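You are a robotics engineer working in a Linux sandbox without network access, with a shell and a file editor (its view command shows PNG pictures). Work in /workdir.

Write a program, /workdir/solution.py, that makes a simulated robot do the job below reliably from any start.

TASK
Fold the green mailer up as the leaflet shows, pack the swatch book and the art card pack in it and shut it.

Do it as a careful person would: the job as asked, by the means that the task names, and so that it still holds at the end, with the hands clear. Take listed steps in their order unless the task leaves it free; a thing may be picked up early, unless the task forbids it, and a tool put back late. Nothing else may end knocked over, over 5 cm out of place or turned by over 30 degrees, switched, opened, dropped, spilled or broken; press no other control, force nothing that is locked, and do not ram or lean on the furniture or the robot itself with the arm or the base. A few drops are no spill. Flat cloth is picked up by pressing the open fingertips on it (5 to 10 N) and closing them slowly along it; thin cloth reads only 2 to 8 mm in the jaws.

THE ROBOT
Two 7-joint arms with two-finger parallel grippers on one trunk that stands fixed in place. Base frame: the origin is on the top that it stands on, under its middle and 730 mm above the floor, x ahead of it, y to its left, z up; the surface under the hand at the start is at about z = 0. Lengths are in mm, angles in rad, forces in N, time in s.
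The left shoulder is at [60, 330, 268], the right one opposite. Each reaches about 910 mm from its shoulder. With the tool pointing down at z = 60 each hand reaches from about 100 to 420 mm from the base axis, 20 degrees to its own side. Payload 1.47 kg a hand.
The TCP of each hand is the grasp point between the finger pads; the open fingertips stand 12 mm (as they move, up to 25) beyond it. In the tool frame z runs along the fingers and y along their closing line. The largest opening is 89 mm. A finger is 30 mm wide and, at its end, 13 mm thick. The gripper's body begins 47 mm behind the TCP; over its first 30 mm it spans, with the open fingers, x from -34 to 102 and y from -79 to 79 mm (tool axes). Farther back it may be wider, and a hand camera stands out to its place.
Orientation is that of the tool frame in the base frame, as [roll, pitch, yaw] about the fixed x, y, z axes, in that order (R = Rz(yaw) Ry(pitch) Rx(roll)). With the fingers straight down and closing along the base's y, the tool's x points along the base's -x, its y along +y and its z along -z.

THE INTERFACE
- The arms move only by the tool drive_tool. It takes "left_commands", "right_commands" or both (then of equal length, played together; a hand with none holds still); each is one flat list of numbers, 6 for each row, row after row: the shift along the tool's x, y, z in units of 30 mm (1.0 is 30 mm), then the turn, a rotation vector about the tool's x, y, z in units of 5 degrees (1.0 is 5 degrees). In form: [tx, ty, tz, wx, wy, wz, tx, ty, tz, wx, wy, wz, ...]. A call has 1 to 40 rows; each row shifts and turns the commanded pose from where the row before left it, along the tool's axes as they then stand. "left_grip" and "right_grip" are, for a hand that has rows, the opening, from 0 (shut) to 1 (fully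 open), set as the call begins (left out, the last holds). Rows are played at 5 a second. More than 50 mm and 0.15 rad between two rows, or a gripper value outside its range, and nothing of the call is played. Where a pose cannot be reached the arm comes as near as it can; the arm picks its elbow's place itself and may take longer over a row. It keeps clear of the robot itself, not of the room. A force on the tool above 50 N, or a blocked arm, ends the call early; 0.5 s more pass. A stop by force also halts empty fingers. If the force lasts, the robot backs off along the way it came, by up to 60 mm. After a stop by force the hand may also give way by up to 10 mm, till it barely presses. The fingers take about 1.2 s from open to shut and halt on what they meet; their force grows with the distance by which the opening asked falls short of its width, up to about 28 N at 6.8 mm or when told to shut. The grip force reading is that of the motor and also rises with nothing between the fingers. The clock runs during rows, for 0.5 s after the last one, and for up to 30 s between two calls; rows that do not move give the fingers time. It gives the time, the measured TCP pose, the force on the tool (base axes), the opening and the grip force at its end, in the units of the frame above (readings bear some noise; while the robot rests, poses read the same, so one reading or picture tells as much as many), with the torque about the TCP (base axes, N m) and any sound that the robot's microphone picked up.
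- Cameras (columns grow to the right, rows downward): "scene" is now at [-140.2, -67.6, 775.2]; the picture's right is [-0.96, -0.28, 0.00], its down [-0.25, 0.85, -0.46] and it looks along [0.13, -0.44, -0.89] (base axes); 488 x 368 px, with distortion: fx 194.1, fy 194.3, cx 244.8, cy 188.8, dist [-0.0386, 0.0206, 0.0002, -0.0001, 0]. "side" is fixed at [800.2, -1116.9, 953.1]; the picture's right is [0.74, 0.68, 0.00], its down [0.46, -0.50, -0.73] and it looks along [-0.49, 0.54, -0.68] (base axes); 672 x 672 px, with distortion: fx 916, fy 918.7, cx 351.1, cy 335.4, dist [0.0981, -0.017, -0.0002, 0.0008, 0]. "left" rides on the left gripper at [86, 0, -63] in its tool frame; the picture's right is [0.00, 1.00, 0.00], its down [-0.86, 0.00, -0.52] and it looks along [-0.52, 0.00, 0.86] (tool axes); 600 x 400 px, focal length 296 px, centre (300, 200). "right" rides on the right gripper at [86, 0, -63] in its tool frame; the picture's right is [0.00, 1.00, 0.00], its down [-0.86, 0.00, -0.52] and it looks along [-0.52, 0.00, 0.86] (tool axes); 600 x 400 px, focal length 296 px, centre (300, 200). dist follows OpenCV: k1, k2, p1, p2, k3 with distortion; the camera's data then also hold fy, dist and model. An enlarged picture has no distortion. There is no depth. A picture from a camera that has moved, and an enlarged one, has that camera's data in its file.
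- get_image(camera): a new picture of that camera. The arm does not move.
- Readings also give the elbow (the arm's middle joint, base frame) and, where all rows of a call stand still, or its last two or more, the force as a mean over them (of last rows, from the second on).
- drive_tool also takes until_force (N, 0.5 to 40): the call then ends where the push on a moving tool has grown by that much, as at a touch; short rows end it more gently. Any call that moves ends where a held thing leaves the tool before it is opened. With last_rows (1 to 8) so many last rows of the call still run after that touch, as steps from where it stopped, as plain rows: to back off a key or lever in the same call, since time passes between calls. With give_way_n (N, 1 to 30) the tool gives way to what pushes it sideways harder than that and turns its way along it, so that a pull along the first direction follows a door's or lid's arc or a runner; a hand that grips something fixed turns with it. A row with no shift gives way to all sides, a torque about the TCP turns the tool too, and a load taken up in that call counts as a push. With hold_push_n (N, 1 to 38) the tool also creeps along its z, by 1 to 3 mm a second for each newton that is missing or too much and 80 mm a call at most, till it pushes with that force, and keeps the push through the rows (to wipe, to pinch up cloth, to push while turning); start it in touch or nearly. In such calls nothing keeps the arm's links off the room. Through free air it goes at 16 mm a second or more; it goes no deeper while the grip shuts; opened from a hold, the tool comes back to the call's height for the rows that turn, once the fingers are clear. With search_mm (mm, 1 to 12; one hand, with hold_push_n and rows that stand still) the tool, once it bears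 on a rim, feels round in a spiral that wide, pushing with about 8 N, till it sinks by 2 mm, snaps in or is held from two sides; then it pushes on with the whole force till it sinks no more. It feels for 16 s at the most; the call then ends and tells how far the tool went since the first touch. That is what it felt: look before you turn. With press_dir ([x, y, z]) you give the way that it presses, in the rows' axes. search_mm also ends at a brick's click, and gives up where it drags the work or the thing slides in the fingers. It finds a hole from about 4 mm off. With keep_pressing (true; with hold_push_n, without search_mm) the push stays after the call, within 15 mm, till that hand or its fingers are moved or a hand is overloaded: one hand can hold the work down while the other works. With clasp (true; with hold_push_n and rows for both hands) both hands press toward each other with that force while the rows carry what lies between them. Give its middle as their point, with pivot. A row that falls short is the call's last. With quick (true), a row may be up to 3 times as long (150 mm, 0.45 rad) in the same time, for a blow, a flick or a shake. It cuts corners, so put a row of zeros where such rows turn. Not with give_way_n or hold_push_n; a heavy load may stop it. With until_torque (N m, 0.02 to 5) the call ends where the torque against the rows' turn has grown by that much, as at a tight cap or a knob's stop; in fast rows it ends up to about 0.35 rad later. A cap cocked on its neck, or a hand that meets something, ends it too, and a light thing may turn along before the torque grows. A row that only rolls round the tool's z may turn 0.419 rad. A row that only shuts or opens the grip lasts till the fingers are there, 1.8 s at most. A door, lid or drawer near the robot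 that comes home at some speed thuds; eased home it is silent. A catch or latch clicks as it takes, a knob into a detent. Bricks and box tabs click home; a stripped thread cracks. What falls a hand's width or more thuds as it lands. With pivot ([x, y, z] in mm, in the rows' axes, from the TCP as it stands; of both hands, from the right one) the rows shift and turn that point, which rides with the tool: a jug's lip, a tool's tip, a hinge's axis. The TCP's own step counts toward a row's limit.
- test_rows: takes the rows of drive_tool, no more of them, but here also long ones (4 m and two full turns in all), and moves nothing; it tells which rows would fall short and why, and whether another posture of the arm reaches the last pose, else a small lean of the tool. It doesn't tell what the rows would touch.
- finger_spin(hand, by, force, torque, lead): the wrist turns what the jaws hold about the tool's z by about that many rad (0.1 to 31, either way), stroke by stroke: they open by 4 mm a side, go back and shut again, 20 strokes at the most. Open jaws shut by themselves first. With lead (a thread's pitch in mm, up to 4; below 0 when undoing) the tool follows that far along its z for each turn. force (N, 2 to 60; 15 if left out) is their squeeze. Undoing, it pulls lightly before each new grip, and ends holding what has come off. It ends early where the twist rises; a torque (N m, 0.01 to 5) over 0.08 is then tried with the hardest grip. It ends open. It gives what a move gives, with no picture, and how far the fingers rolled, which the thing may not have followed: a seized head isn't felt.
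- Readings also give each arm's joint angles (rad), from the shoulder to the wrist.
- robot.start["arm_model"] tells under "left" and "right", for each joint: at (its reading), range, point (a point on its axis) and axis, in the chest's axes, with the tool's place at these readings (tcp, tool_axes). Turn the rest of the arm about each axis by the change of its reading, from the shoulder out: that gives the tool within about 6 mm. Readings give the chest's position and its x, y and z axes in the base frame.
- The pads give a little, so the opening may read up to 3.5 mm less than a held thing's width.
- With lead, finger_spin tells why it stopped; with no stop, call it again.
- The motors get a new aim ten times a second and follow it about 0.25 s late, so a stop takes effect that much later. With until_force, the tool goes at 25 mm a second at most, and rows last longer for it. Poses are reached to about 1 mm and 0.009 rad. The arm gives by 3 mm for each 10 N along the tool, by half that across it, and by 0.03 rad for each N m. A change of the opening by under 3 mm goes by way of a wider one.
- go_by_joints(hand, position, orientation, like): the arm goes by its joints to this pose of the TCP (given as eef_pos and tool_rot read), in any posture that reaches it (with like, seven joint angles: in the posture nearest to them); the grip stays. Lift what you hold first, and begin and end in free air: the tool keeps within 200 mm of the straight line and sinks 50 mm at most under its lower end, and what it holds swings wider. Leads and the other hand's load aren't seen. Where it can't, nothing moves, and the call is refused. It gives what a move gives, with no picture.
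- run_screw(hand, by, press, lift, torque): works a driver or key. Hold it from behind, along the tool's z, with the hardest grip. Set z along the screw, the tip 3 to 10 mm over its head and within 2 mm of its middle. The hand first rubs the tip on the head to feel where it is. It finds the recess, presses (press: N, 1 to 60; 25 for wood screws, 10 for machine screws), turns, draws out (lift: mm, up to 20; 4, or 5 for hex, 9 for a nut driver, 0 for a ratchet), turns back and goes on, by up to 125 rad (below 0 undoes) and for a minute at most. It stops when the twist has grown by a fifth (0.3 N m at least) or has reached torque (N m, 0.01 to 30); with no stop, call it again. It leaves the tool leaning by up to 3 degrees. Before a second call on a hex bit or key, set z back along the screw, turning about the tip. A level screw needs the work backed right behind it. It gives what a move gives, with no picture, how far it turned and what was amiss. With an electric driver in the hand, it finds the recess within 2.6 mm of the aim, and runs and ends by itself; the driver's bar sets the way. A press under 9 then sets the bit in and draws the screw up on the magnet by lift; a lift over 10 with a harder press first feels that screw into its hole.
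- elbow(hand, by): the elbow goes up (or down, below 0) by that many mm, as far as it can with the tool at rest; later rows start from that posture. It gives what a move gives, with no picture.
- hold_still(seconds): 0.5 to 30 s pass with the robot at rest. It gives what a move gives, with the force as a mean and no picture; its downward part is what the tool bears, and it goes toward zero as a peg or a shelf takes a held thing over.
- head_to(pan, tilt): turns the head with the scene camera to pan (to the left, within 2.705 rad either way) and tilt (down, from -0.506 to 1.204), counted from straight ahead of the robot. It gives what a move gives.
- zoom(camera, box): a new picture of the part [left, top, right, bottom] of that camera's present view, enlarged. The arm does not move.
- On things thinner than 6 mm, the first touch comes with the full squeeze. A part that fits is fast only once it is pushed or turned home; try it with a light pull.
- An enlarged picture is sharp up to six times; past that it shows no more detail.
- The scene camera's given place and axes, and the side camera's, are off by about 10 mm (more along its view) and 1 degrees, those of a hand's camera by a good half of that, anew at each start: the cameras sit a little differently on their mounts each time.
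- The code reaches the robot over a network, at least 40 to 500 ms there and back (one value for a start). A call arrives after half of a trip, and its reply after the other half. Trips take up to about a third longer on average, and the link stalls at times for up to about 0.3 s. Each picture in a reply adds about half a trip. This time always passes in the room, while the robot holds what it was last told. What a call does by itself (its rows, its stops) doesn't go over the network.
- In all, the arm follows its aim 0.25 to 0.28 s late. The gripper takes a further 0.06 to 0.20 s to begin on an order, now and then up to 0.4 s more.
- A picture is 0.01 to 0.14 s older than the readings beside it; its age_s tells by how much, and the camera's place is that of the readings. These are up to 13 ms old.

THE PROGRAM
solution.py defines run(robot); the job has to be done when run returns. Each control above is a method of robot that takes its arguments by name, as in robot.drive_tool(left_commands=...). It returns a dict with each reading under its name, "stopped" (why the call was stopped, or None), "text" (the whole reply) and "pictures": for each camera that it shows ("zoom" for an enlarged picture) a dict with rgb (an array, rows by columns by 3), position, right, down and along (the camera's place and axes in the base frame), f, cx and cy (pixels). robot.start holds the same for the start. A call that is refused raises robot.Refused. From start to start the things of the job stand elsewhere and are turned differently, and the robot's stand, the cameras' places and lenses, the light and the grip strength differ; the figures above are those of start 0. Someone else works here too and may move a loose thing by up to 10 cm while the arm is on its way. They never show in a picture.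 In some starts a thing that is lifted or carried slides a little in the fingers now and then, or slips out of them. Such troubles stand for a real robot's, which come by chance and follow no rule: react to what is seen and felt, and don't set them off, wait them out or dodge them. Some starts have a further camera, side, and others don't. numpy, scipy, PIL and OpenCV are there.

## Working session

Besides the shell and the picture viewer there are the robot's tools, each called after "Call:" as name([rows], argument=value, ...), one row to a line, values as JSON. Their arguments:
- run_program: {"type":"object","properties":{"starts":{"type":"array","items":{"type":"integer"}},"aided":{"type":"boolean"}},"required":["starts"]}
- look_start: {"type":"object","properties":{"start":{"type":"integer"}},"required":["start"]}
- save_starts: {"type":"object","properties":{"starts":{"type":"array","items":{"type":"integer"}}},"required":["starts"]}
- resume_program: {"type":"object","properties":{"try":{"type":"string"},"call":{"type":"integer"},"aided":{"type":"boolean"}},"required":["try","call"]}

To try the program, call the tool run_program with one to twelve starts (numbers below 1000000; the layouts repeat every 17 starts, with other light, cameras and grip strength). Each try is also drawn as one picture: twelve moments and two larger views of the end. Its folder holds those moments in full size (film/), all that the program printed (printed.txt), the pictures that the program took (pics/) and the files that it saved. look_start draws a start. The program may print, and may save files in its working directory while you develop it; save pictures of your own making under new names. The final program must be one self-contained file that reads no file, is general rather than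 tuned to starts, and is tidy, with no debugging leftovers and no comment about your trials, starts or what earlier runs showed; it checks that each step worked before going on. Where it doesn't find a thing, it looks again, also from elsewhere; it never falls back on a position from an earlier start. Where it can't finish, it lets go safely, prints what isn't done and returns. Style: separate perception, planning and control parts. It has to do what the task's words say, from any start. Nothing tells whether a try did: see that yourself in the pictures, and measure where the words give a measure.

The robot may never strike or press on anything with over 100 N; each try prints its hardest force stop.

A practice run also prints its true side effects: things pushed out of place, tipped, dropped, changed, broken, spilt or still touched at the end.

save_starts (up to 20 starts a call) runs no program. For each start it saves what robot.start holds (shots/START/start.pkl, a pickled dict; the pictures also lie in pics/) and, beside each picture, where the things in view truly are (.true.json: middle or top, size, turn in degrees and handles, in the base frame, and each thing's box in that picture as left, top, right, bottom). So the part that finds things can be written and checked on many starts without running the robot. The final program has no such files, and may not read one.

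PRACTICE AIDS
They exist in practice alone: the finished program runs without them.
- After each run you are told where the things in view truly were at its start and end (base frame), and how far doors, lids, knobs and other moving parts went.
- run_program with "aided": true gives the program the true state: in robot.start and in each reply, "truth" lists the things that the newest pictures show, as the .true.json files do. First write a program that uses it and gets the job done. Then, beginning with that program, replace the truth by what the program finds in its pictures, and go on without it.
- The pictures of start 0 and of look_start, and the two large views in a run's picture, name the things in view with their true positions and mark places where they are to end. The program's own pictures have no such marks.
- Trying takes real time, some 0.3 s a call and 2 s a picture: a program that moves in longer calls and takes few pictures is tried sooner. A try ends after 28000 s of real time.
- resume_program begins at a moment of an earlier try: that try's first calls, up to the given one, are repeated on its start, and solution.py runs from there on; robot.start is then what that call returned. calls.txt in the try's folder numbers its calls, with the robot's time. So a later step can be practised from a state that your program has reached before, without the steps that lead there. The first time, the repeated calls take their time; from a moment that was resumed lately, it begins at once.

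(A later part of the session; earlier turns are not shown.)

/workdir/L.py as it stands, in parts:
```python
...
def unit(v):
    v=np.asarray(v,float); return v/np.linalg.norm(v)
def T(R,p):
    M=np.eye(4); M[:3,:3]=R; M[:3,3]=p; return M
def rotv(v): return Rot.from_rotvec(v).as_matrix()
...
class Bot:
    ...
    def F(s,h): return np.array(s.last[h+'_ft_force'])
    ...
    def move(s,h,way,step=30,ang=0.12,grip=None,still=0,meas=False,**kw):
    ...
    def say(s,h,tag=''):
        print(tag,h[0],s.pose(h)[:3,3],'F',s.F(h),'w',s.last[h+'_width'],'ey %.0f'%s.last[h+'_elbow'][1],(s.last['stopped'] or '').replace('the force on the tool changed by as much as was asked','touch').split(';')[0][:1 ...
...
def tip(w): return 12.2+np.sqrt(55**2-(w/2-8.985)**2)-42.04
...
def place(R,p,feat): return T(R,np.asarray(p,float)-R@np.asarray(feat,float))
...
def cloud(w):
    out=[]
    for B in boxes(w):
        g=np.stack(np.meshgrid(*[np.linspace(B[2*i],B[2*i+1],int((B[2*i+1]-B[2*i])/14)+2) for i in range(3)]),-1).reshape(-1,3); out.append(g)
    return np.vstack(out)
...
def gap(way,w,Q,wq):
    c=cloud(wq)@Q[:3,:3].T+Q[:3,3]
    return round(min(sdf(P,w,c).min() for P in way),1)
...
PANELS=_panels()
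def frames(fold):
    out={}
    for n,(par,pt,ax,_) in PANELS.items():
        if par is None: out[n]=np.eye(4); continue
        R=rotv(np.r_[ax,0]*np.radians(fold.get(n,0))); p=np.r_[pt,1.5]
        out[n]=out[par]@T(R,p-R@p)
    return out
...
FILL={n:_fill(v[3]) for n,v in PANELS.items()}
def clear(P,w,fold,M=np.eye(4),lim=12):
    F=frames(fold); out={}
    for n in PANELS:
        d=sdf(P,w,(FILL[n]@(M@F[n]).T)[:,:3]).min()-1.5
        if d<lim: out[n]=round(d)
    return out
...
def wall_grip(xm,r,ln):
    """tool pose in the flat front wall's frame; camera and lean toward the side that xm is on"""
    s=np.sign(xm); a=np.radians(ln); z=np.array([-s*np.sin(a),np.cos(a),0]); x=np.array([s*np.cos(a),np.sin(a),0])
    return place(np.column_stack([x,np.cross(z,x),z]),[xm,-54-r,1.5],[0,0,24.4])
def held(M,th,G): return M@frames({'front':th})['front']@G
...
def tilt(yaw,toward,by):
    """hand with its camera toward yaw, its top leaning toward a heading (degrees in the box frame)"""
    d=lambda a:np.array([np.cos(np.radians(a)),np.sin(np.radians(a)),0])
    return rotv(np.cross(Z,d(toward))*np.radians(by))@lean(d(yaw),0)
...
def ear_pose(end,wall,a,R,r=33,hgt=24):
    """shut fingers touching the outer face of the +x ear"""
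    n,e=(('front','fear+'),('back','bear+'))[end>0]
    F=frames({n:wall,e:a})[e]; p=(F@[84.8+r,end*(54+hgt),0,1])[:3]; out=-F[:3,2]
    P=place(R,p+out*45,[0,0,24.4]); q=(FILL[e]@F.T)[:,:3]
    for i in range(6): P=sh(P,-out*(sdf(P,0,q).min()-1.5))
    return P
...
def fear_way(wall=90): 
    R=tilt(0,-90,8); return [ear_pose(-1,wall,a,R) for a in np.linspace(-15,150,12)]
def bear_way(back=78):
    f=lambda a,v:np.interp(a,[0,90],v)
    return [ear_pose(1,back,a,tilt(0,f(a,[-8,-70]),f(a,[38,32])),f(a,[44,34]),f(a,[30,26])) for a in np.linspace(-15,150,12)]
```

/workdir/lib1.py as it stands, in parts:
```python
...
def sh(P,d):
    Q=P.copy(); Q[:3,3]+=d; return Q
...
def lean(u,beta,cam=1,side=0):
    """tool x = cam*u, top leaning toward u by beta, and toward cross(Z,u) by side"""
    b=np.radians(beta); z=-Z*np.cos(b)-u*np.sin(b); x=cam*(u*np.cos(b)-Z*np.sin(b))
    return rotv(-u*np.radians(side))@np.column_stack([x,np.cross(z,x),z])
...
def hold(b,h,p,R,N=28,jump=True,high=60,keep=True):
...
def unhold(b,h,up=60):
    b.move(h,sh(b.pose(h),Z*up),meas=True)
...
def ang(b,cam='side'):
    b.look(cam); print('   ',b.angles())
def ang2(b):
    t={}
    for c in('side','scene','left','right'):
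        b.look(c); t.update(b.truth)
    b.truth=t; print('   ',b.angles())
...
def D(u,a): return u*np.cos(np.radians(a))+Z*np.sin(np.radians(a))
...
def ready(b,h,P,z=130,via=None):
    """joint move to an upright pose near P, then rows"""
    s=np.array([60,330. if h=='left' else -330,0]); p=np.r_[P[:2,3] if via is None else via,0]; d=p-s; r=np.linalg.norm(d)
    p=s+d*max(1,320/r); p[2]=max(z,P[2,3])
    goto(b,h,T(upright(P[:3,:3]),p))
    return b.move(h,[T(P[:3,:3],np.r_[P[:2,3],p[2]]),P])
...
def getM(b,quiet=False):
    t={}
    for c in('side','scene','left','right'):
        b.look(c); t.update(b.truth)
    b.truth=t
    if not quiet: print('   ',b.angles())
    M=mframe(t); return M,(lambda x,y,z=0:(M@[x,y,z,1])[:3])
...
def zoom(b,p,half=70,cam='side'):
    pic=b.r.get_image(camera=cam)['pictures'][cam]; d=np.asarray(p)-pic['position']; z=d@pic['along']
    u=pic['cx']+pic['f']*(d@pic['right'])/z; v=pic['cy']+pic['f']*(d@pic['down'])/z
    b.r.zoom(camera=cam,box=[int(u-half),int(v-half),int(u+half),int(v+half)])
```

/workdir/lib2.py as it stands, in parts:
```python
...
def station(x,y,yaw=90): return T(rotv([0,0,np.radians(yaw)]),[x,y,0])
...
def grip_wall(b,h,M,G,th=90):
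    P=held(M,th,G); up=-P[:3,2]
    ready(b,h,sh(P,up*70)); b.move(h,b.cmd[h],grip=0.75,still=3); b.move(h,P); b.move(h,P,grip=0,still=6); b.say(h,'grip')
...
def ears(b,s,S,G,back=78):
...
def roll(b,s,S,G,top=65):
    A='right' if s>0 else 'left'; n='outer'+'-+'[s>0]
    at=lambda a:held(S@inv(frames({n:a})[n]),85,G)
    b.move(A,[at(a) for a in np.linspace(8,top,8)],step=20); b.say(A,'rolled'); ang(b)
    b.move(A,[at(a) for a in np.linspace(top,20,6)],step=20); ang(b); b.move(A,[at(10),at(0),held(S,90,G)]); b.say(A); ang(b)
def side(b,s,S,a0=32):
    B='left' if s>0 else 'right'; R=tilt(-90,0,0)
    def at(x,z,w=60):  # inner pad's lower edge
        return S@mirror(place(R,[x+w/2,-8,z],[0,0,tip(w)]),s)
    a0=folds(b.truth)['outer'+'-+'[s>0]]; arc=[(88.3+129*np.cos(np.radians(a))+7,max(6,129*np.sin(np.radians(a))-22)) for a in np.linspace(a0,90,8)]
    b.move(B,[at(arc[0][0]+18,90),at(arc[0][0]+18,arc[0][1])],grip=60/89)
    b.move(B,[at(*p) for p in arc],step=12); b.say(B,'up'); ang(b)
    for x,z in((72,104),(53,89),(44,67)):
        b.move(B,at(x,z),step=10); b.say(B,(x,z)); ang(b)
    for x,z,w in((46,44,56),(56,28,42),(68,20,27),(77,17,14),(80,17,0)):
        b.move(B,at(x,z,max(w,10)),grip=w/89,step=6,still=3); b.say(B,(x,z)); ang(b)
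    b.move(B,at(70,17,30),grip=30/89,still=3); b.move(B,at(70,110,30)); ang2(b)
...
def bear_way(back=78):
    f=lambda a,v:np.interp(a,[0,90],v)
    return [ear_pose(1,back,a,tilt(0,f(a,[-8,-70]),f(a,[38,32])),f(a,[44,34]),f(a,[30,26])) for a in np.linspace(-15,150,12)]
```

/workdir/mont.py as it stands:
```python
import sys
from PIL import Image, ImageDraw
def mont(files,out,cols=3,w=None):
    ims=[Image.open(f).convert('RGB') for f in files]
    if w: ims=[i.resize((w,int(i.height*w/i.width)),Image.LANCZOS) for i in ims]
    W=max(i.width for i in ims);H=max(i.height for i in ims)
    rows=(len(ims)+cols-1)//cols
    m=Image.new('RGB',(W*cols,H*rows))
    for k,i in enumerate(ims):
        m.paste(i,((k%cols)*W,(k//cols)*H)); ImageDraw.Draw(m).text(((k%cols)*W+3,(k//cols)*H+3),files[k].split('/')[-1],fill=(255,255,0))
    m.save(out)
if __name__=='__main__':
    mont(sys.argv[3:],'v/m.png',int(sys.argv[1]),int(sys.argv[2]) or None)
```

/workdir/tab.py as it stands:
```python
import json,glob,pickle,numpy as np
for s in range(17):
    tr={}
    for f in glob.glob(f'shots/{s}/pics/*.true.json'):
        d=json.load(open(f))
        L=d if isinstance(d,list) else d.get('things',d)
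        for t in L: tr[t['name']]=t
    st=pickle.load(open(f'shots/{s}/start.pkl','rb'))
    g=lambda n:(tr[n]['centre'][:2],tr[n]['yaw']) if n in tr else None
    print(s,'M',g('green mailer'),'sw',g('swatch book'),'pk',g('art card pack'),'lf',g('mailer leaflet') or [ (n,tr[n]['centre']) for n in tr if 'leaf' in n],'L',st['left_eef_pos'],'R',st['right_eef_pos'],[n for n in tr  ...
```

```bash
cd /workdir && tail -3 runs/033_start6/calls.txt; tail -5 runs/033_start6/printed.txt; python3 -c "
from L import *
f={'back':78,'lid':29,'front':80}
for P in bear_way(78): print(clear(P,0,f),end=' ')
print()
for P in fear_way(80): print(clear(P,0,f),end=' ')
print()
f={'back':78,'lid':29,'front':90}
for ln in(15,20,25,30):
  print(ln,[clear(place(tilt(-90,-90,ln),[x+w/2,y,z],[0,0,tip(w)]),w,f,lim=15) for x,z,w,y in((95,107,60,-12),(72,104,60,-12),(53,89,60,-12),(44,67,60,-8),(46,44,56,-4),(80,19,10,0))])
G=wall_grip(-55,24,15); print(clear(held(np.eye(4),90,G),3,f,lim=30))
print([gap([place(tilt(-90,-90,20),[x+w/2,y,z],[0,0,tip(w)])],w,held(np.eye(4),90,G),3) for x,z,w,y in((95,107,60,-12),(72,104,60,-12),(53,89,60,-12),(44,67,60,-8),(46,44,56,-4),(80,19,10,0))])
"
```

```text
111 174.5 s get_image
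112 174.9 s get_image
113 175.2 s get_image
142 l [ 324.7 -143.4   56.5] F [3.  0.7 3.5] w 0.1 ey 177 
    front=135 back=79 lid=29 ?bear+,top+,inner+ M=[285.0, -118.0, 2.0] 90.0 tilt 0
150 l [ 323.3 -143.6   54.6] F [4.5 3.3 8. ] w 0.1 ey 174 
    front=139 back=79 lid=29 fear+=-4 fear-=-4 ?bear+,wing+,top+,inner+ M=[285.0, -118.0, 2.0] 90.0 tilt 0
    front=76 back=78 lid=29 ?bear+,fear+,outer+,top+ M=[285.0, -118.0, 2.0] 90.0 tilt 0
{'bear+': 11, 'wing+': 10} {'bear+': 0} {'bear+': -9} {'bear+': -9, 'wing+': 11} {'bear+': -1, 'wing+': 4} {'bear+': 8, 'wing+': -7} {'fear+': 10, 'wing+': -5} {'front': 9, 'lid': 9, 'fear+': 7, 'wing+': -12} {'front': 8, 'lid': 8, 'fear+': 7, 'wing+': -12} {'front': 6, 'lid': 8, 'fear+': 5, 'wing+': -14} {'front': 4, 'lid': -3, 'tuck': 6, 'fear+': 4, 'wing+': -15} {'front': -1, 'lid': -11, 'tuck': -3, 'fear+': 0, 'wing+': -16} 
{'fear+': 11} {'fear+': 0} {'fear+': -6} {'fear+': -14} {'fear+': -7} {'fear+': 3, 'wing+': 6} {'wing+': -3} {'lid': 9, 'wing+': -10} {'lid': 2, 'tuck': 7, 'wing+': -14} {'lid': -6, 'tuck': -1, 'wing+': -16} {'lid': -15, 'tuck': -1, 'wing+': -15} {'lid': -11, 'tuck': -1, 'wing+': -6} 
15 [{}, {}, {'tuck': 2}, {'tuck': 4}, {'lid': 8, 'tuck': 6, 'wing+': 10}, {'base': 12, 'lid': 10, 'tuck': 9, 'wing+': 11, 'outer+': 12}]
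20 [{}, {}, {'tuck': 11}, {'tuck': 14}, {}, {'base': 11, 'front': 13, 'fear+': 14, 'outer+': 11}]
25 [{}, {}, {}, {}, {}, {'base': 9, 'front': 9, 'fear+': 10, 'outer+': 9}]
30 [{}, {}, {}, {}, {'front': 14}, {'base': 8, 'front': 4, 'fear+': 5, 'outer+': 8}]
{'base': 18, 'front': -16, 'lid': 4, 'tuck': 15, 'fear-': 2, 'wing-': 4, 'outer-': 25}
[np.float64(64.1), np.float64(41.0), np.float64(19.3), np.float64(8.1), np.float64(8.1), np.float64(20.6)]
```

```bash
cd /workdir && cat > exp.py <<'E'
def run(robot):
    b=Bot(robot)
    M,W=getM(b); A,B='right','left'; ex,u=M[:3,0],M[:3,1]; a0=58
    hold(b,A,W(-192,-10,3),rotv(Y*0.15)@lean(-ex,0),28,keep=False)
    H=W(-10,54,1.5); ft=[-16,0,24.4]
    def at(r,a,dz=0,ln=0,xm=0): return place(lean(u,ln),H+r*D(u,a)+2*D(u,a-90)+Z*dz+ex*xm,ft)
    P=at(222,a0,-35); ready(b,B,sh(P,u*12+Z*80),via=[260,-60]); b.move(B,sh(P,u*12),grip=0); b.say(B,'behind')
    b.move(B,[at(220,a,-35) for a in np.linspace(a0,85,4)],step=15)
    b.move(B,[at(170,100,0,10),at(120,110,0,12),at(70,112,0,12),at(55,112,0,12)],step=15)
    b.move(B,[at(55,125,0,5),at(55,138)],step=8)
    for a,dz in((144,-2),(148,-4),(152,-6),(155,-8)):
        b.move(B,at(55,a,dz),step=4); b.say(B,a); ang(b)
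        if b.F(B)[2]>30: break
    zoom(b,W(60,40,20))
    b.move(B,[at(55,140),at(55,125,0,8),at(55,110,0,14),at(55,95,0,20),at(60,70,0,25)],step=12); ang(b)
    b.move(B,[at(120,66,0,25),at(200,70,0,15),at(260,72,0,0),sh(at(260,72,0,0),X*200)],step=20); ang(b); unhold(b,A,100); ang2(b)
E
sh mk
```

```text
(no output)
```

Call:
resume_program(try="034_start6", call=79, aided=true)

```text
start 6: the program ran to its end; ended at 193 s after 35 calls; force stops 0; side effects: none; picture: runs/036_start6/film.png
truly, at the start (base frame, mm): green mailer middle [265.0, -9.0, 2.0], turned 92.0 degrees; swatch book middle [246.0, -392.0, 9.0], turned 88.0 degrees; green mailer inside top [261.0, -9.0, 3.0], turned 92.0 degrees; art card pack middle [262.0, 266.0, 9.0], turned 38.0 degrees; green mailer right front ear middle [344.0, 104.0, 2.0], turned to -0.0 degrees (shut 90.0, open 0.0); green mailer front wall middle [349.0, -5.0, 2.0], turned to -0.0 degrees (shut 90.0, open 0.0); green mailer right outer wall middle [260.0, 110.0, 2.0], turned to -0.0 degrees (shut 90.0, open 0.0); green mailer right wall top middle [259.0, 144.0, 2.0], turned to 0.0 degrees (shut 90.0, open 0.0); green mailer right inner wall middle [257.0, 177.0, 2.0], turned to 0.0 degrees (shut 90.0, open 0.0); green mailer left front ear middle [353.0, -114.0, 2.0], turned to -0.0 degrees (shut 90.0, open 0.0); green mailer left inner wall middle [273.0, -195.0, 2.0], turned to 0.0 degrees (shut 90.0, open 0.0); green mailer right back ear middle [178.0, 96.0, 2.0], turned to 0.0 degrees (shut 90.0, open 0.0); green mailer left wall top middle [272.0, -161.0, 2.0], turned to 0.0 degrees (shut 90.0, open 0.0); green mailer back wall middle [181.0, -12.0, 2.0], turned to -0.0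 degrees (shut 90.0, open 0.0); green mailer left outer wall middle [271.0, -128.0, 2.0], turned to -0.0 degrees (shut 90.0, open 0.0); green mailer left back ear middle [187.0, -121.0, 2.0], turned to 0.0 degrees (shut 90.0, open 0.0)
truly, at the end (base frame, mm): green mailer middle [288.0, -112.0, 2.0], turned 88.0 degrees; swatch book middle [246.0, -392.0, 9.0], turned 88.0 degrees; green mailer inside top [284.0, -112.0, 3.0], turned 88.0 degrees; art card pack middle [262.0, 266.0, 9.0], turned 38.0 degrees; green mailer left inner wall middle [282.0, -298.0, 2.0], turned to 0.4 degrees (shut 90.0, open 0.0); green mailer left lid wing middle [224.0, -209.0, 115.0], turned to 0.1 degrees (shut 90.0, open 0.0); green mailer left wall top middle [283.0, -265.0, 2.0], turned to -0.4 degrees (shut 90.0, open 0.0); green mailer left front ear middle [349.0, -222.0, 29.0], turned to -1.1 degrees (shut 90.0, open 0.0); green mailer tuck flap middle [224.0, -110.0, 194.0], turned to 1.0 degrees (shut 90.0, open 0.0); green mailer left outer wall middle [284.0, -231.0, 2.0], turned to 0.0 degrees (shut 90.0, open 0.0); green mailer left back ear middle [222.0, -218.0, 30.0], turned to -16.6 degrees (shut 90.0, open 0.0); green mailer lid middle [227.0, -110.0, 115.0], turned to 0.7 degrees (shut 90.0, open 0.0); green mailer right lid wing middle [230.0, -11.0, 115.0], turned to 0.5 degrees (shut 90.0, open 0.0); green mailer front wall middle [352.0, -114.0, 30.0], turned to 69.3 degrees (shut 90.0, open 0.0); green mailer back wall middle [232.0, -110.0, 32.0], turned to 86.4 degrees (shut 90.0, open 0.0); green mailer right front ear middle [355.0, -5.0, 29.0], turned to -1.1 degrees (shut 90.0, open 0.0)
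truly, parts that move: green mailer right front ear turns from 90 (shut) to 0 (open) degrees: -0 at the start, -1.1 to -0 on the way, -1.1 at the end; green mailer front wall turns from 90 (shut) to 0 (open) degrees: -0 at the start, -0 to 69.4 on the way, 69.3 at the end; green mailer right outer wall turns from 90 (shut) to 0 (open) degrees: -0 at the start, -0 to -0 on the way, 0 at the end; green mailer right wall top turns from 90 (shut) to 0 (open) degrees: 0 at the start, 0 to 0 on the way, 0 at the end; green mailer right inner wall turns from 90 (shut) to 0 (open) degrees: 0 at the start, 0 to 0 on the way, -0 at the end; green mailer left front ear turns from 90 (shut) to 0 (open) degrees: -0 at the start, -1.1 to -0 on the way, -1.1 at the end; green mailer left inner wall turns from 90 (shut) to 0 (open) degrees: 0 at the start, 0 to 0.6 on the way, 0.4 at the end; green mailer right back ear turns from 90 (shut) to 0 (open) degrees: 0 at the start, -36.8 to 0 on the way, -16.6 at the end
    front=69 back=69 ?bear+,fear+,wing+,outer+ M=[287.0, -112.0, 2.0] 89.0 tilt 0
hold r [ 297.7 -303.4   26.8] F [-2.3 -1.2 24.3] w 0.0 ey -330 
behind l [  83.7 -118.5  178.8] F [-0.8  0.3  0.7] w 0.1 ey 280 
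144 l [ 258.4 -122.6   61.3] F [-5.2  2.3  7.3] w 0.1 ey 201 
    front=69 back=140 bear+=-6 bear-=-6 ?fear+,outer+,top+,inner+ M=[288.0, -112.0, 2.0] 89.0 tilt 0
148 l [ 260.8 -122.7   58.4] F [-6.1  5.1 13. ] w 0.1 ey 204 
    front=69 back=144 bear+=-14 bear-=-14 ?fear+,outer+,top+,inner+ M=[288.0, -112.0, 2.0] 89.0 tilt 0
152 l [ 262.8 -122.6   55.6] F [-9.   8.  17.3] w 0.1 ey 202 
    front=69 back=148 bear+=-23 bear-=-23 ?fear+,outer+,top+,inner+ M=[288.0, -112.0, 2.0] 89.0 tilt 0
155 l [ 264.2 -122.8   52.9] F [-9.   8.4 19.5] w 0.1 ey 198 
    front=69 back=150 bear+=-32 bear-=-32 ?tuck,fear+,top+,inner+ M=[288.0, -112.0, 2.0] 89.0 tilt 0
    front=69 back=87 bear+=-17 bear-=-17 ?fear+,outer+,top+,inner+ M=[288.0, -112.0, 2.0] 89.0 tilt 0
    front=69 back=87 bear-=-17 ?bear+,outer+,top+,inner+ M=[288.0, -112.0, 2.0] 89.0 tilt 0
    front=69 back=86 bear-=-17 ?bear+,outer+,top+,inner+ M=[288.0, -112.0, 2.0] 88.0 tilt 0
```

```bash
cd /workdir; tail -1 runs/036_start6/calls.txt; cat > t3.py <<'E'
from L import *
f={'back':86,'lid':1,'front':80}
def show(way,e,angs):
    for P,a in zip(way,angs):
        c=clear(P,0,{**f,e:a}); c.pop(e,0); print(int(a),c,end=' ')
    print()
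A=np.linspace(-15,150,12)
show(bear_way(86),'bear+',A); show(fear_way(80),'fear+',A)
def bw(back,tw=(-8,-70),by=(38,36),r=(44,36),hg=(30,26)):
    g=lambda a,v:np.interp(a,[0,90],v)
    return [ear_pose(1,back,a,tilt(0,g(a,tw),g(a,by)),g(a,r),g(a,hg)) for a in A]
show(bw(86),'bear+',A)
show(bw(86,by=(44,42)),'bear+',A)
f['front']=90
for ln in(10,15,20):
  print(ln,[clear(place(tilt(-90,-90,ln),[x+w/2,y,z],[0,0,tip(w)]),w,f,lim=15) for x,z,w,y in((95,107,60,-8),(72,104,60,-8),(53,89,60,-8),(44,67,60,-8),(46,44,56,-4),(80,19,10,0))])
E
python3 t3.py
```

```text
114 192.4 s get_image
-15 {'wing+': 10} 0 {} 15 {} 30 {'wing+': 12} 45 {'wing+': 4} 60 {'wing+': 6} 75 {'fear+': 9, 'wing+': -4} 90 {'front': 4, 'fear+': 3, 'wing+': -2} 105 {'front': 4, 'fear+': 3, 'wing+': 1} 120 {'front': 3, 'lid': 10, 'fear+': 2, 'wing+': 2} 135 {'front': 0, 'lid': 1, 'fear+': -1, 'wing+': 0} 150 {'front': -2, 'lid': -3, 'tuck': 11, 'fear+': -1, 'wing+': -4} 
-15 {} 0 {} 15 {} 30 {} 45 {} 60 {} 75 {} 90 {'lid': 12, 'wing+': 7} 105 {'lid': 4, 'wing+': 3} 120 {'lid': 0, 'tuck': 10, 'wing+': 0} 135 {'lid': 1, 'tuck': 10, 'wing+': 1} 150 {'lid': 5, 'wing+': 5} 
-15 {'wing+': 10} 0 {} 15 {} 30 {} 45 {'wing+': 8} 60 {'wing+': 11} 75 {'fear+': 6, 'wing+': 0} 90 {'front': 2, 'fear+': 0, 'wing+': 7} 105 {'front': 2, 'fear+': 0, 'wing+': 9} 120 {'front': 1, 'fear+': -1, 'wing+': 11} 135 {'front': -2, 'lid': 11, 'fear+': -4, 'wing+': 9} 150 {'front': -5, 'lid': 4, 'fear+': -5, 'wing+': 3} 
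-15 {} 0 {} 15 {} 30 {} 45 {} 60 {'fear+': 9} 75 {'fear+': 0, 'wing+': 11} 90 {'front': -2, 'fear+': -4} 105 {'front': -2, 'fear+': -5} 120 {'front': -5, 'fear+': -7} 135 {'front': -8, 'fear+': -10} 150 {'front': -12, 'fear+': -12, 'wing+': 12} 
10 [{}, {}, {}, {}, {}, {'base': 13, 'outer+': 13}]
15 [{}, {}, {}, {}, {}, {'base': 12, 'outer+': 12}]
20 [{}, {}, {}, {}, {}, {'base': 11, 'front': 13, 'fear+': 14, 'outer+': 11}]
```

```bash
cd /workdir && python3 - <<'E'
s=open('lib2.py').read()
s=s.replace("f(a,[44,34]),f(a,[30,26])) for a in np.linspace(-15,150,12)]","f(a,[44,34]),f(a,[30,26])) for a in np.linspace(-35,145,13)]")
s=s.replace("B='left' if s>0 else 'right'; R=tilt(-90,0,0)","B='left' if s>0 else 'right'; R=tilt(-90,-90,12)")
open('lib2.py','w').write(s)
E
cat > exp.py <<'E'
def run(robot):
    b=Bot(robot)
    M,W=getM(b); G=wall_grip(-55,24,15); S=station(265,-125,88)
    grip_wall(b,'right',M,G); b.move('right',held(S,90,G),step=15)
    ears(b,1,S,G,86)
    roll(b,1,S,G)
    side(b,1,S)
E
sh mk
```

```text
(no output)
```

Call:
resume_program(try="036_start6", call=114, aided=true)

```text
start 6: the program crashed; ended at 194 s after 5 calls; force stops 0; side effects: none; picture: runs/037_start6/film.png
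truly, at the start (base frame, mm): green mailer middle [265.0, -9.0, 2.0], turned 92.0 degrees; swatch book middle [246.0, -392.0, 9.0], turned 88.0 degrees; green mailer inside top [261.0, -9.0, 3.0], turned 92.0 degrees; art card pack middle [262.0, 266.0, 9.0], turned 38.0 degrees; green mailer right front ear middle [344.0, 104.0, 2.0], turned to -0.0 degrees (shut 90.0, open 0.0); green mailer front wall middle [349.0, -5.0, 2.0], turned to -0.0 degrees (shut 90.0, open 0.0); green mailer right outer wall middle [260.0, 110.0, 2.0], turned to -0.0 degrees (shut 90.0, open 0.0); green mailer right wall top middle [259.0, 144.0, 2.0], turned to 0.0 degrees (shut 90.0, open 0.0); green mailer right inner wall middle [257.0, 177.0, 2.0], turned to 0.0 degrees (shut 90.0, open 0.0); green mailer left front ear middle [353.0, -114.0, 2.0], turned to -0.0 degrees (shut 90.0, open 0.0); green mailer left inner wall middle [273.0, -195.0, 2.0], turned to 0.0 degrees (shut 90.0, open 0.0); green mailer right back ear middle [178.0, 96.0, 2.0], turned to 0.0 degrees (shut 90.0, open 0.0); green mailer left wall top middle [272.0, -161.0, 2.0], turned to 0.0 degrees (shut 90.0, open 0.0); green mailer back wall middle [181.0, -12.0, 2.0], turned to -0.0 degrees (shut 90.0, open 0.0); green mailer left outer wall middle [271.0, -128.0, 2.0], turned to -0.0 degrees (shut 90.0, open 0.0); green mailer left back ear middle [187.0, -121.0, 2.0], turned to 0.0 degrees (shut 90.0, open 0.0)
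truly, at the end (base frame, mm): green mailer middle [288.0, -112.0, 2.0], turned 88.0 degrees; swatch book middle [246.0, -392.0, 9.0], turned 88.0 degrees; green mailer inside top [284.0, -112.0, 3.0], turned 88.0 degrees; art card pack middle [262.0, 266.0, 9.0], turned 38.0 degrees; green mailer left inner wall middle [282.0, -298.0, 2.0], turned to 0.4 degrees (shut 90.0, open 0.0); green mailer left lid wing middle [224.0, -209.0, 115.0], turned to 0.1 degrees (shut 90.0, open 0.0); green mailer left wall top middle [283.0, -265.0, 2.0], turned to -0.4 degrees (shut 90.0, open 0.0); green mailer left front ear middle [349.0, -222.0, 29.0], turned to -1.1 degrees (shut 90.0, open 0.0); green mailer tuck flap middle [223.0, -110.0, 194.0], turned to 1.0 degrees (shut 90.0, open 0.0); green mailer left outer wall middle [284.0, -231.0, 2.0], turned to 0.0 degrees (shut 90.0, open 0.0); green mailer left back ear middle [222.0, -218.0, 30.0], turned to -16.2 degrees (shut 90.0, open 0.0); green mailer lid middle [227.0, -110.0, 115.0], turned to 0.6 degrees (shut 90.0, open 0.0); green mailer right lid wing middle [230.0, -11.0, 115.0], turned to 0.5 degrees (shut 90.0, open 0.0); green mailer front wall middle [352.0, -114.0, 30.0], turned to 69.3 degrees (shut 90.0, open 0.0); green mailer back wall middle [232.0, -110.0, 32.0], turned to 86.2 degrees (shut 90.0, open 0.0); green mailer right front ear middle [356.0, -5.0, 29.0], turned to -1.1 degrees (shut 90.0, open 0.0)
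truly, parts that move: green mailer right front ear turns from 90 (shut) to 0 (open) degrees: -0 at the start, -1.1 to -0 on the way, -1.1 at the end; green mailer front wall turns from 90 (shut) to 0 (open) degrees: -0 at the start, -0 to 69.4 on the way, 69.3 at the end; green mailer right outer wall turns from 90 (shut) to 0 (open) degrees: -0 at the start, -0 to -0 on the way, 0 at the end; green mailer right wall top turns from 90 (shut) to 0 (open) degrees: 0 at the start, 0 to 0 on the way, 0 at the end; green mailer right inner wall turns from 90 (shut) to 0 (open) degrees: 0 at the start, 0 to 0 on the way, -0 at the end; green mailer left front ear turns from 90 (shut) to 0 (open) degrees: -0 at the start, -1.1 to -0 on the way, -1.1 at the end; green mailer left inner wall turns from 90 (shut) to 0 (open) degrees: 0 at the start, 0 to 0.6 on the way, 0.4 at the end; green mailer right back ear turns from 90 (shut) to 0 (open) degrees: 0 at the start, -36.4 to 0 on the way, -16.2 at the end
    front=69 back=86 bear-=-16 ?bear+,outer+,top+,inner+ M=[288.0, -112.0, 2.0] 88.0 tilt 0
Traceback (most recent call last):
  File "solution.py", line 395, in run
    grip_wall(b,'right',M,G); b.move('right',held(S,90,G),step=15)
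    ~~~~~~~~~^^^^^^^^^^^^^^^
  File "solution.py", line 299, in grip_wall
    ready(b,h,sh(P,up*70)); b.move(h,b.cmd[h],grip=0.75,still=3); b.move(h,P); b.move(h,P,grip=0,still=6); b.say(h,'grip')
    ~~~~~^^^^^^^^^^^^^^^^^
  File "solution.py", line 190, in ready
    goto(b,h,T(upright(P[:3,:3]),p))
    ~~~~^^^^^^^^^^^^^^^^^^^^^^^^^^^^
  File "solution.py", line 99, in goto
    q,e=seed(h,P); r=b.jump(h,P,like=q.tolist());
                     ~~~~~~^^^^^^^^^^^^^^^^^^^^^
  File "solution.py", line 50, in jump
    r=s.take(s.r.go_by_joints(hand=h,position=P[:3,3].tolist(),orientation=Rot.from_matrix(P[:3,:3]).as_euler('xyz').tolist(),**kw)); s.cmd[h]=P.copy(); return r
             ~~~~~~~~~~~~~~~~^^^^^^^^^^^^^^^^^^^^^^^^^^^^^^^^^^^^^^^^^^^^^^^^^^^^^^^^^^^^^^^^^^^^^^^^^^^^^^^^^^^^^^^^^^^^^^^^^^^^^^
Refused: it found no way there; nothing moved
```

```bash
cd /workdir && sed -i "s/^    M,W=getM(b); G=/    b.move('left',sh(b.cmd['left'],Y*300-X*40)); M,W=getM(b); G=/" exp.py && sh mk
```

```text
(no output)
```

Call:
resume_program(try="036_start6", call=114, aided=true)

```text
start 6: the program ran to its end; ended at 279 s after 60 calls; force stops 3, the hardest at 57 N; side effects: mailer front is still touched; picture: runs/038_start6/film.png
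truly, at the start (base frame, mm): green mailer middle [265.0, -9.0, 2.0], turned 92.0 degrees; swatch book middle [246.0, -392.0, 9.0], turned 88.0 degrees; green mailer inside top [261.0, -9.0, 3.0], turned 92.0 degrees; art card pack middle [262.0, 266.0, 9.0], turned 38.0 degrees; green mailer right front ear middle [344.0, 104.0, 2.0], turned to -0.0 degrees (shut 90.0, open 0.0); green mailer front wall middle [349.0, -5.0, 2.0], turned to -0.0 degrees (shut 90.0, open 0.0); green mailer right outer wall middle [260.0, 110.0, 2.0], turned to -0.0 degrees (shut 90.0, open 0.0); green mailer right wall top middle [259.0, 144.0, 2.0], turned to 0.0 degrees (shut 90.0, open 0.0); green mailer right inner wall middle [257.0, 177.0, 2.0], turned to 0.0 degrees (shut 90.0, open 0.0); green mailer left front ear middle [353.0, -114.0, 2.0], turned to -0.0 degrees (shut 90.0, open 0.0); green mailer left inner wall middle [273.0, -195.0, 2.0], turned to 0.0 degrees (shut 90.0, open 0.0); green mailer right back ear middle [178.0, 96.0, 2.0], turned to 0.0 degrees (shut 90.0, open 0.0); green mailer left wall top middle [272.0, -161.0, 2.0], turned to 0.0 degrees (shut 90.0, open 0.0); green mailer back wall middle [181.0, -12.0, 2.0], turned to -0.0 degrees (shut 90.0, open 0.0); green mailer left outer wall middle [271.0, -128.0, 2.0], turned to -0.0 degrees (shut 90.0, open 0.0); green mailer left back ear middle [187.0, -121.0, 2.0], turned to 0.0 degrees (shut 90.0, open 0.0)
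truly, at the end (base frame, mm): green mailer middle [283.0, -176.0, 2.0], turned 88.0 degrees; swatch book middle [252.0, -441.0, 9.0], turned 88.0 degrees; green mailer inside top [279.0, -176.0, 4.0], turned 88.0 degrees; art card pack middle [262.0, 266.0, 9.0], turned 38.0 degrees; green mailer front wall middle [339.0, -178.0, 33.0], turned to 86.0 degrees (shut 90.0, open 0.0); green mailer right lid wing middle [229.0, -80.0, 115.0], turned to 39.5 degrees (shut 90.0, open 0.0); green mailer left front ear middle [335.0, -287.0, 31.0], turned to -1.3 degrees (shut 90.0, open 0.0); green mailer left outer wall middle [278.0, -295.0, 2.0], turned to 0.8 degrees (shut 90.0, open 0.0); green mailer right back ear middle [239.0, -70.0, 33.0], turned to 35.2 degrees (shut 90.0, open 0.0); green mailer right front ear middle [319.0, -86.0, 33.0], turned to 73.7 degrees (shut 90.0, open 0.0); green mailer back wall middle [222.0, -174.0, 31.0], turned to 76.6 degrees (shut 90.0, open 0.0); green mailer right wall top middle [289.0, -23.0, 2.0], turned to 4.9 degrees (shut 90.0, open 0.0); green mailer right outer wall middle [288.0, -57.0, 2.0], turned to -0.4 degrees (shut 90.0, open 0.0); green mailer left wall top middle [277.0, -329.0, 3.0], turned to 0.9 degrees (shut 90.0, open 0.0); green mailer right inner wall middle [290.0, 10.0, 5.0], turned to 0.9 degrees (shut 90.0, open 0.0); green mailer left back ear middle [213.0, -281.0, 29.0], turned to -12.4 degrees (shut 90.0, open 0.0)
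truly, parts that move: green mailer right front ear turns from 90 (shut) to 0 (open) degrees: -0 at the start, -1.1 to 146.9 on the way, 73.7 at the end; green mailer front wall turns from 90 (shut) to 0 (open) degrees: -0 at the start, -0 to 90.2 on the way, 86 at the end; green mailer right outer wall turns from 90 (shut) to 0 (open) degrees: -0 at the start, -10.5 to 8.2 on the way, -0.4 at the end; green mailer right wall top turns from 90 (shut) to 0 (open) degrees: 0 at the start, 0 to 12.5 on the way, 4.9 at the end; green mailer right inner wall turns from 90 (shut) to 0 (open) degrees: 0 at the start, 0 to 6 on the way, 0.9 at the end; green mailer left front ear turns from 90 (shut) to 0 (open) degrees: -0 at the start, -1.4 to -0 on the way, -1.3 at the end; green mailer left inner wall turns from 90 (shut) to 0 (open) degrees: 0 at the start, 0 to 0.8 on the way, 0.8 at the end; green mailer right back ear turns from 90 (shut) to 0 (open) degrees: 0 at the start, -16.2 to 70.6 on the way, 35.2 at the end
4 bear+=71 fear+=81 wing+=99 outer+=8 top+=12 inner+=6 ?tuck,bear-,inner- M=[278.0, -141.0, 69.0] 86.0 tilt 28
    front=86 back=83 bear+=35 fear+=77 wing+=51 top+=5 bear-=-12 ?lid,tuck,wing-,inner- M=[279.0, -174.0, 2.0] 87.0 tilt 0
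!! 247.2 stopped in row 3 (right hand): the force on the tool passed its limit at 50 N (the readings are from after the stop); th
 r [ 337.8 -217.2   44.2] F [-0.3 -0.1 -0.1] w 2.9 ey -349 stopped in row 3 (right hand): the force on the tool passed its limit at 50 N (the readings are from after the stop)
    front=86 back=81 bear+=35 fear+=77 wing+=51 top+=5 bear-=-12 ?lid,tuck,wing-,inner- M=[283.0, -176.0, 2.0] 88.0 tilt 0
ELBOW left 251.7 [185.9, 441.5, 515.6]
up l [280.6  -2.  126.8] F [ 0.1  0.7 -0.5] w 60.0 ey 366 
    front=86 back=81 bear+=35 fear+=77 wing+=51 top+=5 bear-=-12 ?tuck,wing-,inner- M=[283.0, -176.0, 2.0] 88.0 tilt 1
(72, 104) l [280.6 -24.5 123.9] F [ 0.9  0.2 -0.4] w 60.0 ey 345 
    front=86 back=81 bear+=35 fear+=77 wing+=51 top+=5 bear-=-12 ?lid,tuck,wing-,inner- M=[283.0, -176.0, 2.0] 88.0 tilt 1
(53, 89) l [279.1 -43.4 107.4] F [ 0.7  0.5 -0.4] w 60.0 ey 330 
    front=86 back=81 bear+=35 fear+=77 wing+=51 top+=5 bear-=-12 ?lid,tuck,wing-,inner- M=[283.0, -176.0, 2.0] 88.0 tilt 1
(44, 67) l [279.  -51.4  86. ] F [ 0.2  0.6 -0.6] w 60.0 ey 315 
    front=86 back=81 bear+=35 fear+=77 wing+=51 top+=5 bear-=-12 ?tuck,wing-,inner- M=[283.0, -176.0, 2.0] 88.0 tilt 1
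(46, 44) l [280.3 -51.1  63.6] F [0.7 0.9 0.1] w 56.0 ey 312 
    front=86 back=81 bear+=35 fear+=77 wing+=51 top+=5 bear-=-12 ?lid,tuck,wing-,inner- M=[283.0, -176.0, 2.0] 88.0 tilt 1
(56, 28) l [281.7 -50.2  52.8] F [0.5 1.3 7. ] w 42.0 ey 307 
    front=86 back=77 lid=10 bear+=35 fear+=76 wing+=50 top+=5 bear-=-12 ?tuck,wing-,inner- M=[283.0, -176.0, 2.0] 88.0 tilt 0
(68, 20) l [281.9 -45.2  48.4] F [0.9 0.1 9.8] w 27.0 ey 312 
    front=86 back=73 lid=18 bear+=35 fear+=74 wing+=43 top+=5 bear-=-12 ?tuck,wing-,inner- M=[283.0, -176.0, 2.0] 88.0 tilt 0
(77, 17) l [281.2 -43.1  45.3] F [ 0.9 -0.2  7.8] w 14.0 ey 312 
    front=86 back=71 bear+=35 fear+=74 wing+=40 top+=5 bear-=-12 ?lid,tuck,wing-,inner- M=[283.0, -176.0, 2.0] 88.0 tilt 0
(80, 17) l [281.9 -42.1  44.1] F [ 0.8 -1.   7.4] w 0.2 ey 313 
    front=86 back=70 bear+=35 fear+=74 wing+=39 top+=5 bear-=-12 ?lid,tuck,wing-,inner- M=[283.0, -176.0, 2.0] 88.0 tilt 0
    front=86 back=77 bear+=35 fear+=74 wing+=40 top+=5 bear-=-12 ?lid,tuck,wing-,inner- M=[283.0, -176.0, 2.0] 88.0 tilt 1
```

```bash
cd /workdir && head -20 runs/038_start6/printed.txt | cut -c1-220; ls runs/038_start6/pics | tr '\n' ' '
```

```text
ELBOW left 194.9 [-16.9, 474.7, 517.9]
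    front=69 back=86 bear-=-16 ?bear+,fear+,outer+,top+ M=[288.0, -112.0, 2.0] 88.0 tilt 0
grip r [ 340.8 -175.3   51.7] F [0.8 0.1 1.2] w 2.7 ey -337 
fear l [290.5 -39.1  55.7] F [ 0.6  0.8 -0.4] w 0.1 ey 235 
 r [ 325.5 -188.8   51.1] F [-0.6 -0.1  7.2] w 2.8 ey -334 
    front=80 back=82 bear+=-16 fear+=116 bear-=-16 ?lid,tuck,wing-,inner- M=[265.0, -126.0, 2.0] 88.0 tilt 0
fear l [290.5 -50.3  54.9] F [0.2 1.8 0.1] w 0.1 ey 231 
 r [ 325.5 -188.7   51. ] F [ 0.9 -0.6  6.1] w 2.8 ey -334 
    front=80 back=82 bear+=-16 fear+=132 ?tuck,bear-,wing-,inner- M=[265.0, -126.0, 2.0] 88.0 tilt 0
fear l [295.4 -59.5  55.1] F [-1.   0.6  0.6] w 0.1 ey 225 
 r [ 325.6 -188.8   51. ] F [2.1 0.1 5. ] w 3.3 ey -334 
    front=80 back=82 bear+=-16 fear+=147 ?tuck,bear-,wing-,inner- M=[265.0, -126.0, 2.0] 88.0 tilt 0
    front=80 back=82 bear+=-16 fear+=77 bear-=-16 ?lid,tuck,wing-,inner- M=[265.0, -126.0, 2.0] 88.0 tilt 0
ELBOW left 231.8 [137.5, 477.9, 517.1]
!! 231.8 stopped in row 8 (left hand): the arm was blocked (arm near the robot's body); the commanded pose is now the measured on
!! 237.1 stopped in row 23 (left hand): the force on the tool passed its limit at 57 N (the readings are from after the stop); th
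bear l [253.6  -1.   53.1] F [-2.8  3.3  2.6] w 0.1 ey 339 stopped in row 23 (left hand): the force on the tool passed its limit at 57 N (the readings are from after the stop)
    front=81 back=113 bear+=27 fear+=77 outer+=-10 top+=4 inner+=3 outer-=3 ?tuck,bear-,top-,inner- M=[276.0, -136.0, 6.0] 86.0 tilt 3
!! 238.8 stopped in row 4 (left hand): the force on the tool passed its limit at 54 N (the readings are from after the stop); the
    front=82 back=109 bear+=28 fear+=77 outer+=-9 outer-=3 ?tuck,bear-,top-,inner- M=[280.0, -158.0, 7.0] 86.0 tilt 3
141_right.json 141_right.png 143_side.json 143_side.png 144_scene.json 144_scene.png 145_left.json 145_left.png 146_right.json 146_right.png 161_side.json 161_side.png 163_side.json 163_side.png 165_side.json 165_side.png 167_side.json 167_side.png 171_side.json 171_side.png 173_side.json 173_side.png 175_side.json 175_side.png 178_side.json 178_side.png 180_side.json 180_side.png 183_side.json 183_side.png 185_side.json 185_side.png 188_side.json 188_side.png 190_side.json 190_side.png 192_side.json 192_side.png 194_side.json 194_side.png 196_side.json 196_side.png 198_side.json 198_side.png 201_side.json 201_side.png 204_side.json 204_side.png 205_scene.json 205_scene.png 206_left.json 206_left.png 207_right.json 207_right.png 
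```

```bash
cd /workdir; cat > ev.py <<'E'
from L import *
SH={'left':np.array([60,330.,268]),'right':np.array([60,-330.,268])}
def elbow_of(h,P):
    """in-plane elbow and wrist distance (approx)"""
    s=SH[h]; w7=P[:3,3]-P[:3,2]*246.8   # on tool axis at joint 6 height
    d=unit(np.r_[(w7-s)[:2],0]); k=d-P[:3,2]*(d@P[:3,2]); w=w7-76*unit(k)
    L=np.linalg.norm(w-s); a,c=297.7,351.2
    e=(w-s)/L; x=(a*a-c*c+L*L)/(2*L); hh=np.sqrt(max(a*a-x*x,0)); n=unit(Z-e*e[2])
    return s+e*x+n*hh, L
_C={}
def body(q):
    m=np.minimum.reduce([np.hypot(q[:,0]-60,np.abs(q[:,1])-330)-63+np.maximum(q[:,2]-330,0),
        np.hypot(q[:,0]+np.maximum(q[:,2]-90,0)*0.2,q[:,1])-np.where(q[:,2]<100,48,22)+np.maximum(35-q[:,2],0)*9,
        np.linalg.norm(np.maximum(np.abs(q-[35,0,75])-[40,32,15],0),axis=1)])
    return m.min()
def leafq(q): return ((393+0.12*q[:,1]+0.73*q[:,2]-q[:,0])*0.8).min()
def hand(h,way,w=0):
    c=_C.setdefault(w,cloud(w)[::3]); o=[]
    for P in way:
        e,L=elbow_of(h,P); q=c@P[:3,:3].T+P[:3,3]; o.append((L,-abs(e[1]),e[0],body(q),leafq(q),q[:,2].min()))
    return np.array(o).min(0)
def blank(S,fold):
    F=frames(fold); q=np.vstack([(FILL[n][::4]@(S@F[n]).T)[:,:3] for n in PANELS])
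    base=(FILL['base']@S.T)
    return np.array([body(q),leafq(q),q[:,0].min(),base[:,0].max(),np.abs(q[:,1]).max()])
def score(hs,bl):
    m=[]
    for o in hs: m+=[(o[0]-190)/1.5,400+o[1],o[2]+60,o[3]-40,(o[4]-10)*2]
    for o in bl: m+=[(o[0]-10)*2,(o[1]-5)*2,o[2]+20,(350-o[3])]
    return min(m)
def search(acts,folds_,xs=range(200,301,15),ys=range(-180,121,20),yaws=range(40,141,10),n=5):
    out=[]
    for x in xs:
      for y in ys:
        for a in yaws:
            S=station(x,y,a); bl=[blank(S,f) for f in folds_]
            if score([],bl)<-10: continue
            hs=[hand(h,[S@P for P in way],w) for h,way,w in acts]; out.append((score(hs,bl),x,y,a,hs,bl))
    out.sort(key=lambda t:-t[0])
    for t in out[:n]: print('%.0f'%t[0],t[1:4],*[o.round(0) for o in t[4]+t[5]])
E
cat > t3.py <<'E'
from ev import *
for p,h in(([460,-52,254.7],'left'),([68.2,-730.4,234.6],'right'),([60+228,330,50],'left')):
    print(elbow_of(h,T(lean(X,0),p)))
G=wall_grip(-55,24,10); I=np.eye(4)
sd=[place(tilt(-90,-90,12),[x+w/2,-8,z],[0,0,tip(w)]) for x,z,w in((240,6,60),(95,107,60),(44,67,60))]
search([('right',[held(I,90,G)],0),('left',fear_way(80)[::3],0),('left',bear_way(86)[::3],0),('left',sd,60)],[{'front':90,'back':86}],xs=range(215,291,15),ys=range(-160,21,20),yaws=range(40,101,10))
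E
time python3 t3.py
```

```text
(array([152.3, 241.8, 536.9]), np.float64(531.1783568481866))
(array([  59.7, -313.4,  565.2]), np.float64(388.36760742983495))
(array([-29.3, 330. , 552. ]), np.float64(154.704363222244))
-18 (245, -120, 80) [ 167. -351.   14.  117.   52.   23.] [ 371. -243.  126.  129.    1.   19.] [ 164. -297.   96.   33.   52.   18.] [ 279. -296.   95.  175.   20.    3.] [ 38.  58. 160. 314. 341.]
-22 (245, -140, 80) [ 160. -352.    2.  110.   50.   23.] [ 387. -231.  130.  130.   -1.   19.] [ 179. -286.  101.   19.   50.   18.] [ 290. -288.  102.  179.   18.    3.] [ 38.  56. 160. 314. 361.]
-24 (230, -120, 80) [ 154. -360.   -1.  103.   64.   23.] [ 362. -246.  120.  114.   13.   19.] [ 155. -299.   92.   25.   64.   18.] [ 267. -300.   89.  160.   32.    3.] [ 23.  70. 145. 299. 341.]
-24 (230, -80, 70) [ 155. -366.   12.   86.   79.   23.] [ 354. -256.  118.  130.    3.   19.] [ 156. -316.   79.   88.   53.   18.] [ 294. -300.   86.  159.   -2.    3.] [ 21.  47. 112. 311. 297.]
-26 (245, -160, 80) [ 154. -349.   -9.   98.   48.   23.] [ 403. -220.  134.  134.   -3.   19.] [ 196. -275.  104.   17.   48.   18.] [ 303. -280.  109.  181.   16.    3.] [ 41.  54. 160. 314. 381.]
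real	0m3.682s
user	0m3.516s
sys	0m0.145s
```

```bash
cd /workdir && ls shots/5/pics shots/15/pics | head -30; python3 tab.py | cut -c1-150; python3 mont.py 2 600 shots/5/pics/*scene.png shots/15/pics/*scene.png
```

```text
shots/15/pics:
000_left.json
000_left.png
000_left.true.json
000_right.json
000_right.png
000_right.true.json
000_scene.json
000_scene.png
000_scene.true.json
000_side.json
000_side.png
000_side.true.json

shots/5/pics:
000_left.json
000_left.png
000_left.true.json
000_right.json
000_right.png
000_right.true.json
000_scene.json
000_scene.png
000_scene.true.json
000_side.json
000_side.png
000_side.true.json
0 M ([239.0, -383.0], 114.0) sw ([101.0, -643.0], -60.0) pk ([17.0, -121.0], 112.0) lf ([-201.0, -443.0], 88.0) L [460.0, -52.0, 254.7] R [68.2, -730.
1 M ([318.0, -295.0], 88.0) sw ([184.0, -553.0], 160.0) pk ([190.0, 22.0], 139.0) lf ([-138.0, -410.0], 88.0) L [513.6, -5.2, 238.7] R [68.2, -730.3, 
2 M ([247.0, -350.0], 86.0) sw ([134.0, -732.0], 7.0) pk ([139.0, -112.0], 8.0) lf [] L [460.2, -48.4, 212.6] R [68.1, -730.3, 269.9] []
3 M ([265.0, -272.0], 84.0) sw ([247.0, -612.0], -96.0) pk ([94.0, -49.0], 80.0) lf [] L [459.4, -56.2, 212.4] R [68.3, -730.3, 342.6] []
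4 M ([75.0, -149.0], -166.0) sw ([200.0, -546.0], 40.0) pk ([144.0, 44.0], 12.0) lf [] L [462.1, -27.9, 285.9] R [68.3, -730.6, 273.2] []
5 M ([178.0, 62.0], 126.0) sw ([309.0, 343.0], -54.0) pk ([288.0, -306.0], -143.0) lf ([491.0, 12.0], -97.0) L [407.8, 219.0, 254.8] R [451.9, -99.8, 
6 M ([265.0, -9.0], 92.0) sw ([246.0, -392.0], 88.0) pk ([262.0, 266.0], 38.0) lf [] L [384.9, 71.6, 289.4] R [391.5, -246.6, 329.9] []
7 M ([214.0, -49.0], 119.0) sw ([284.0, -487.0], -60.0) pk ([18.0, 129.0], 39.0) lf [('pan tray leaflet', [-206.0, -840.0, 393.0])] L [462.1, -24.4, 3
8 M ([272.0, -361.0], 93.0) sw ([200.0, -623.0], 134.0) pk ([161.0, -152.0], -102.0) lf [] L [462.5, -20.4, 301.0] R [68.2, -730.3, 258.9] []
9 M ([256.0, -192.0], 78.0) sw ([104.0, -594.0], 49.0) pk ([38.0, 115.0], 46.0) lf [('pan tray leaflet', [-206.0, -940.0, 393.0]), ('easel leaflet', [
10 M ([250.0, -441.0], 83.0) sw ([116.0, -681.0], -51.0) pk ([86.0, -160.0], -85.0) lf [] L [462.1, -25.5, 290.3] R [68.2, -730.4, 304.2] []
11 M ([183.0, -136.0], 67.0) sw ([235.0, -498.0], -14.0) pk ([239.0, 204.0], -97.0) lf [] L [455.3, -83.5, 305.8] R [68.3, -730.5, 342.3] []
12 M ([204.0, -270.0], 84.0) sw ([77.0, -607.0], -6.0) pk ([120.0, 33.0], -43.0) lf [] L [456.3, -75.2, 275.6] R [68.3, -730.3, 282.5] []
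13 M ([199.0, -258.0], 102.0) sw ([13.0, -612.0], -118.0) pk ([287.0, -50.0], -37.0) lf [] L [386.3, -64.3, 281.1] R [367.2, -520.7, 310.0] []
14 M ([238.0, -333.0], 89.0) sw ([101.0, -591.0], -56.0) pk ([282.0, 37.0], -168.0) lf [('easel leaflet', [-156.0, -990.0, 83.0])] L [462.8, -7.2, 299
15 M ([228.0, 437.0], 77.0) sw ([38.0, 677.0], -161.0) pk ([88.0, 101.0], 91.0) lf [] L [68.4, 730.4, 341.0] R [459.7, 54.0, 259.2] []
16 M ([227.0, -238.0], 111.0) sw ([32.0, -529.0], 84.0) pk ([230.0, 24.0], -138.0) lf [] L [461.9, -27.8, 290.0] R [68.2, -730.4, 271.3] []
```

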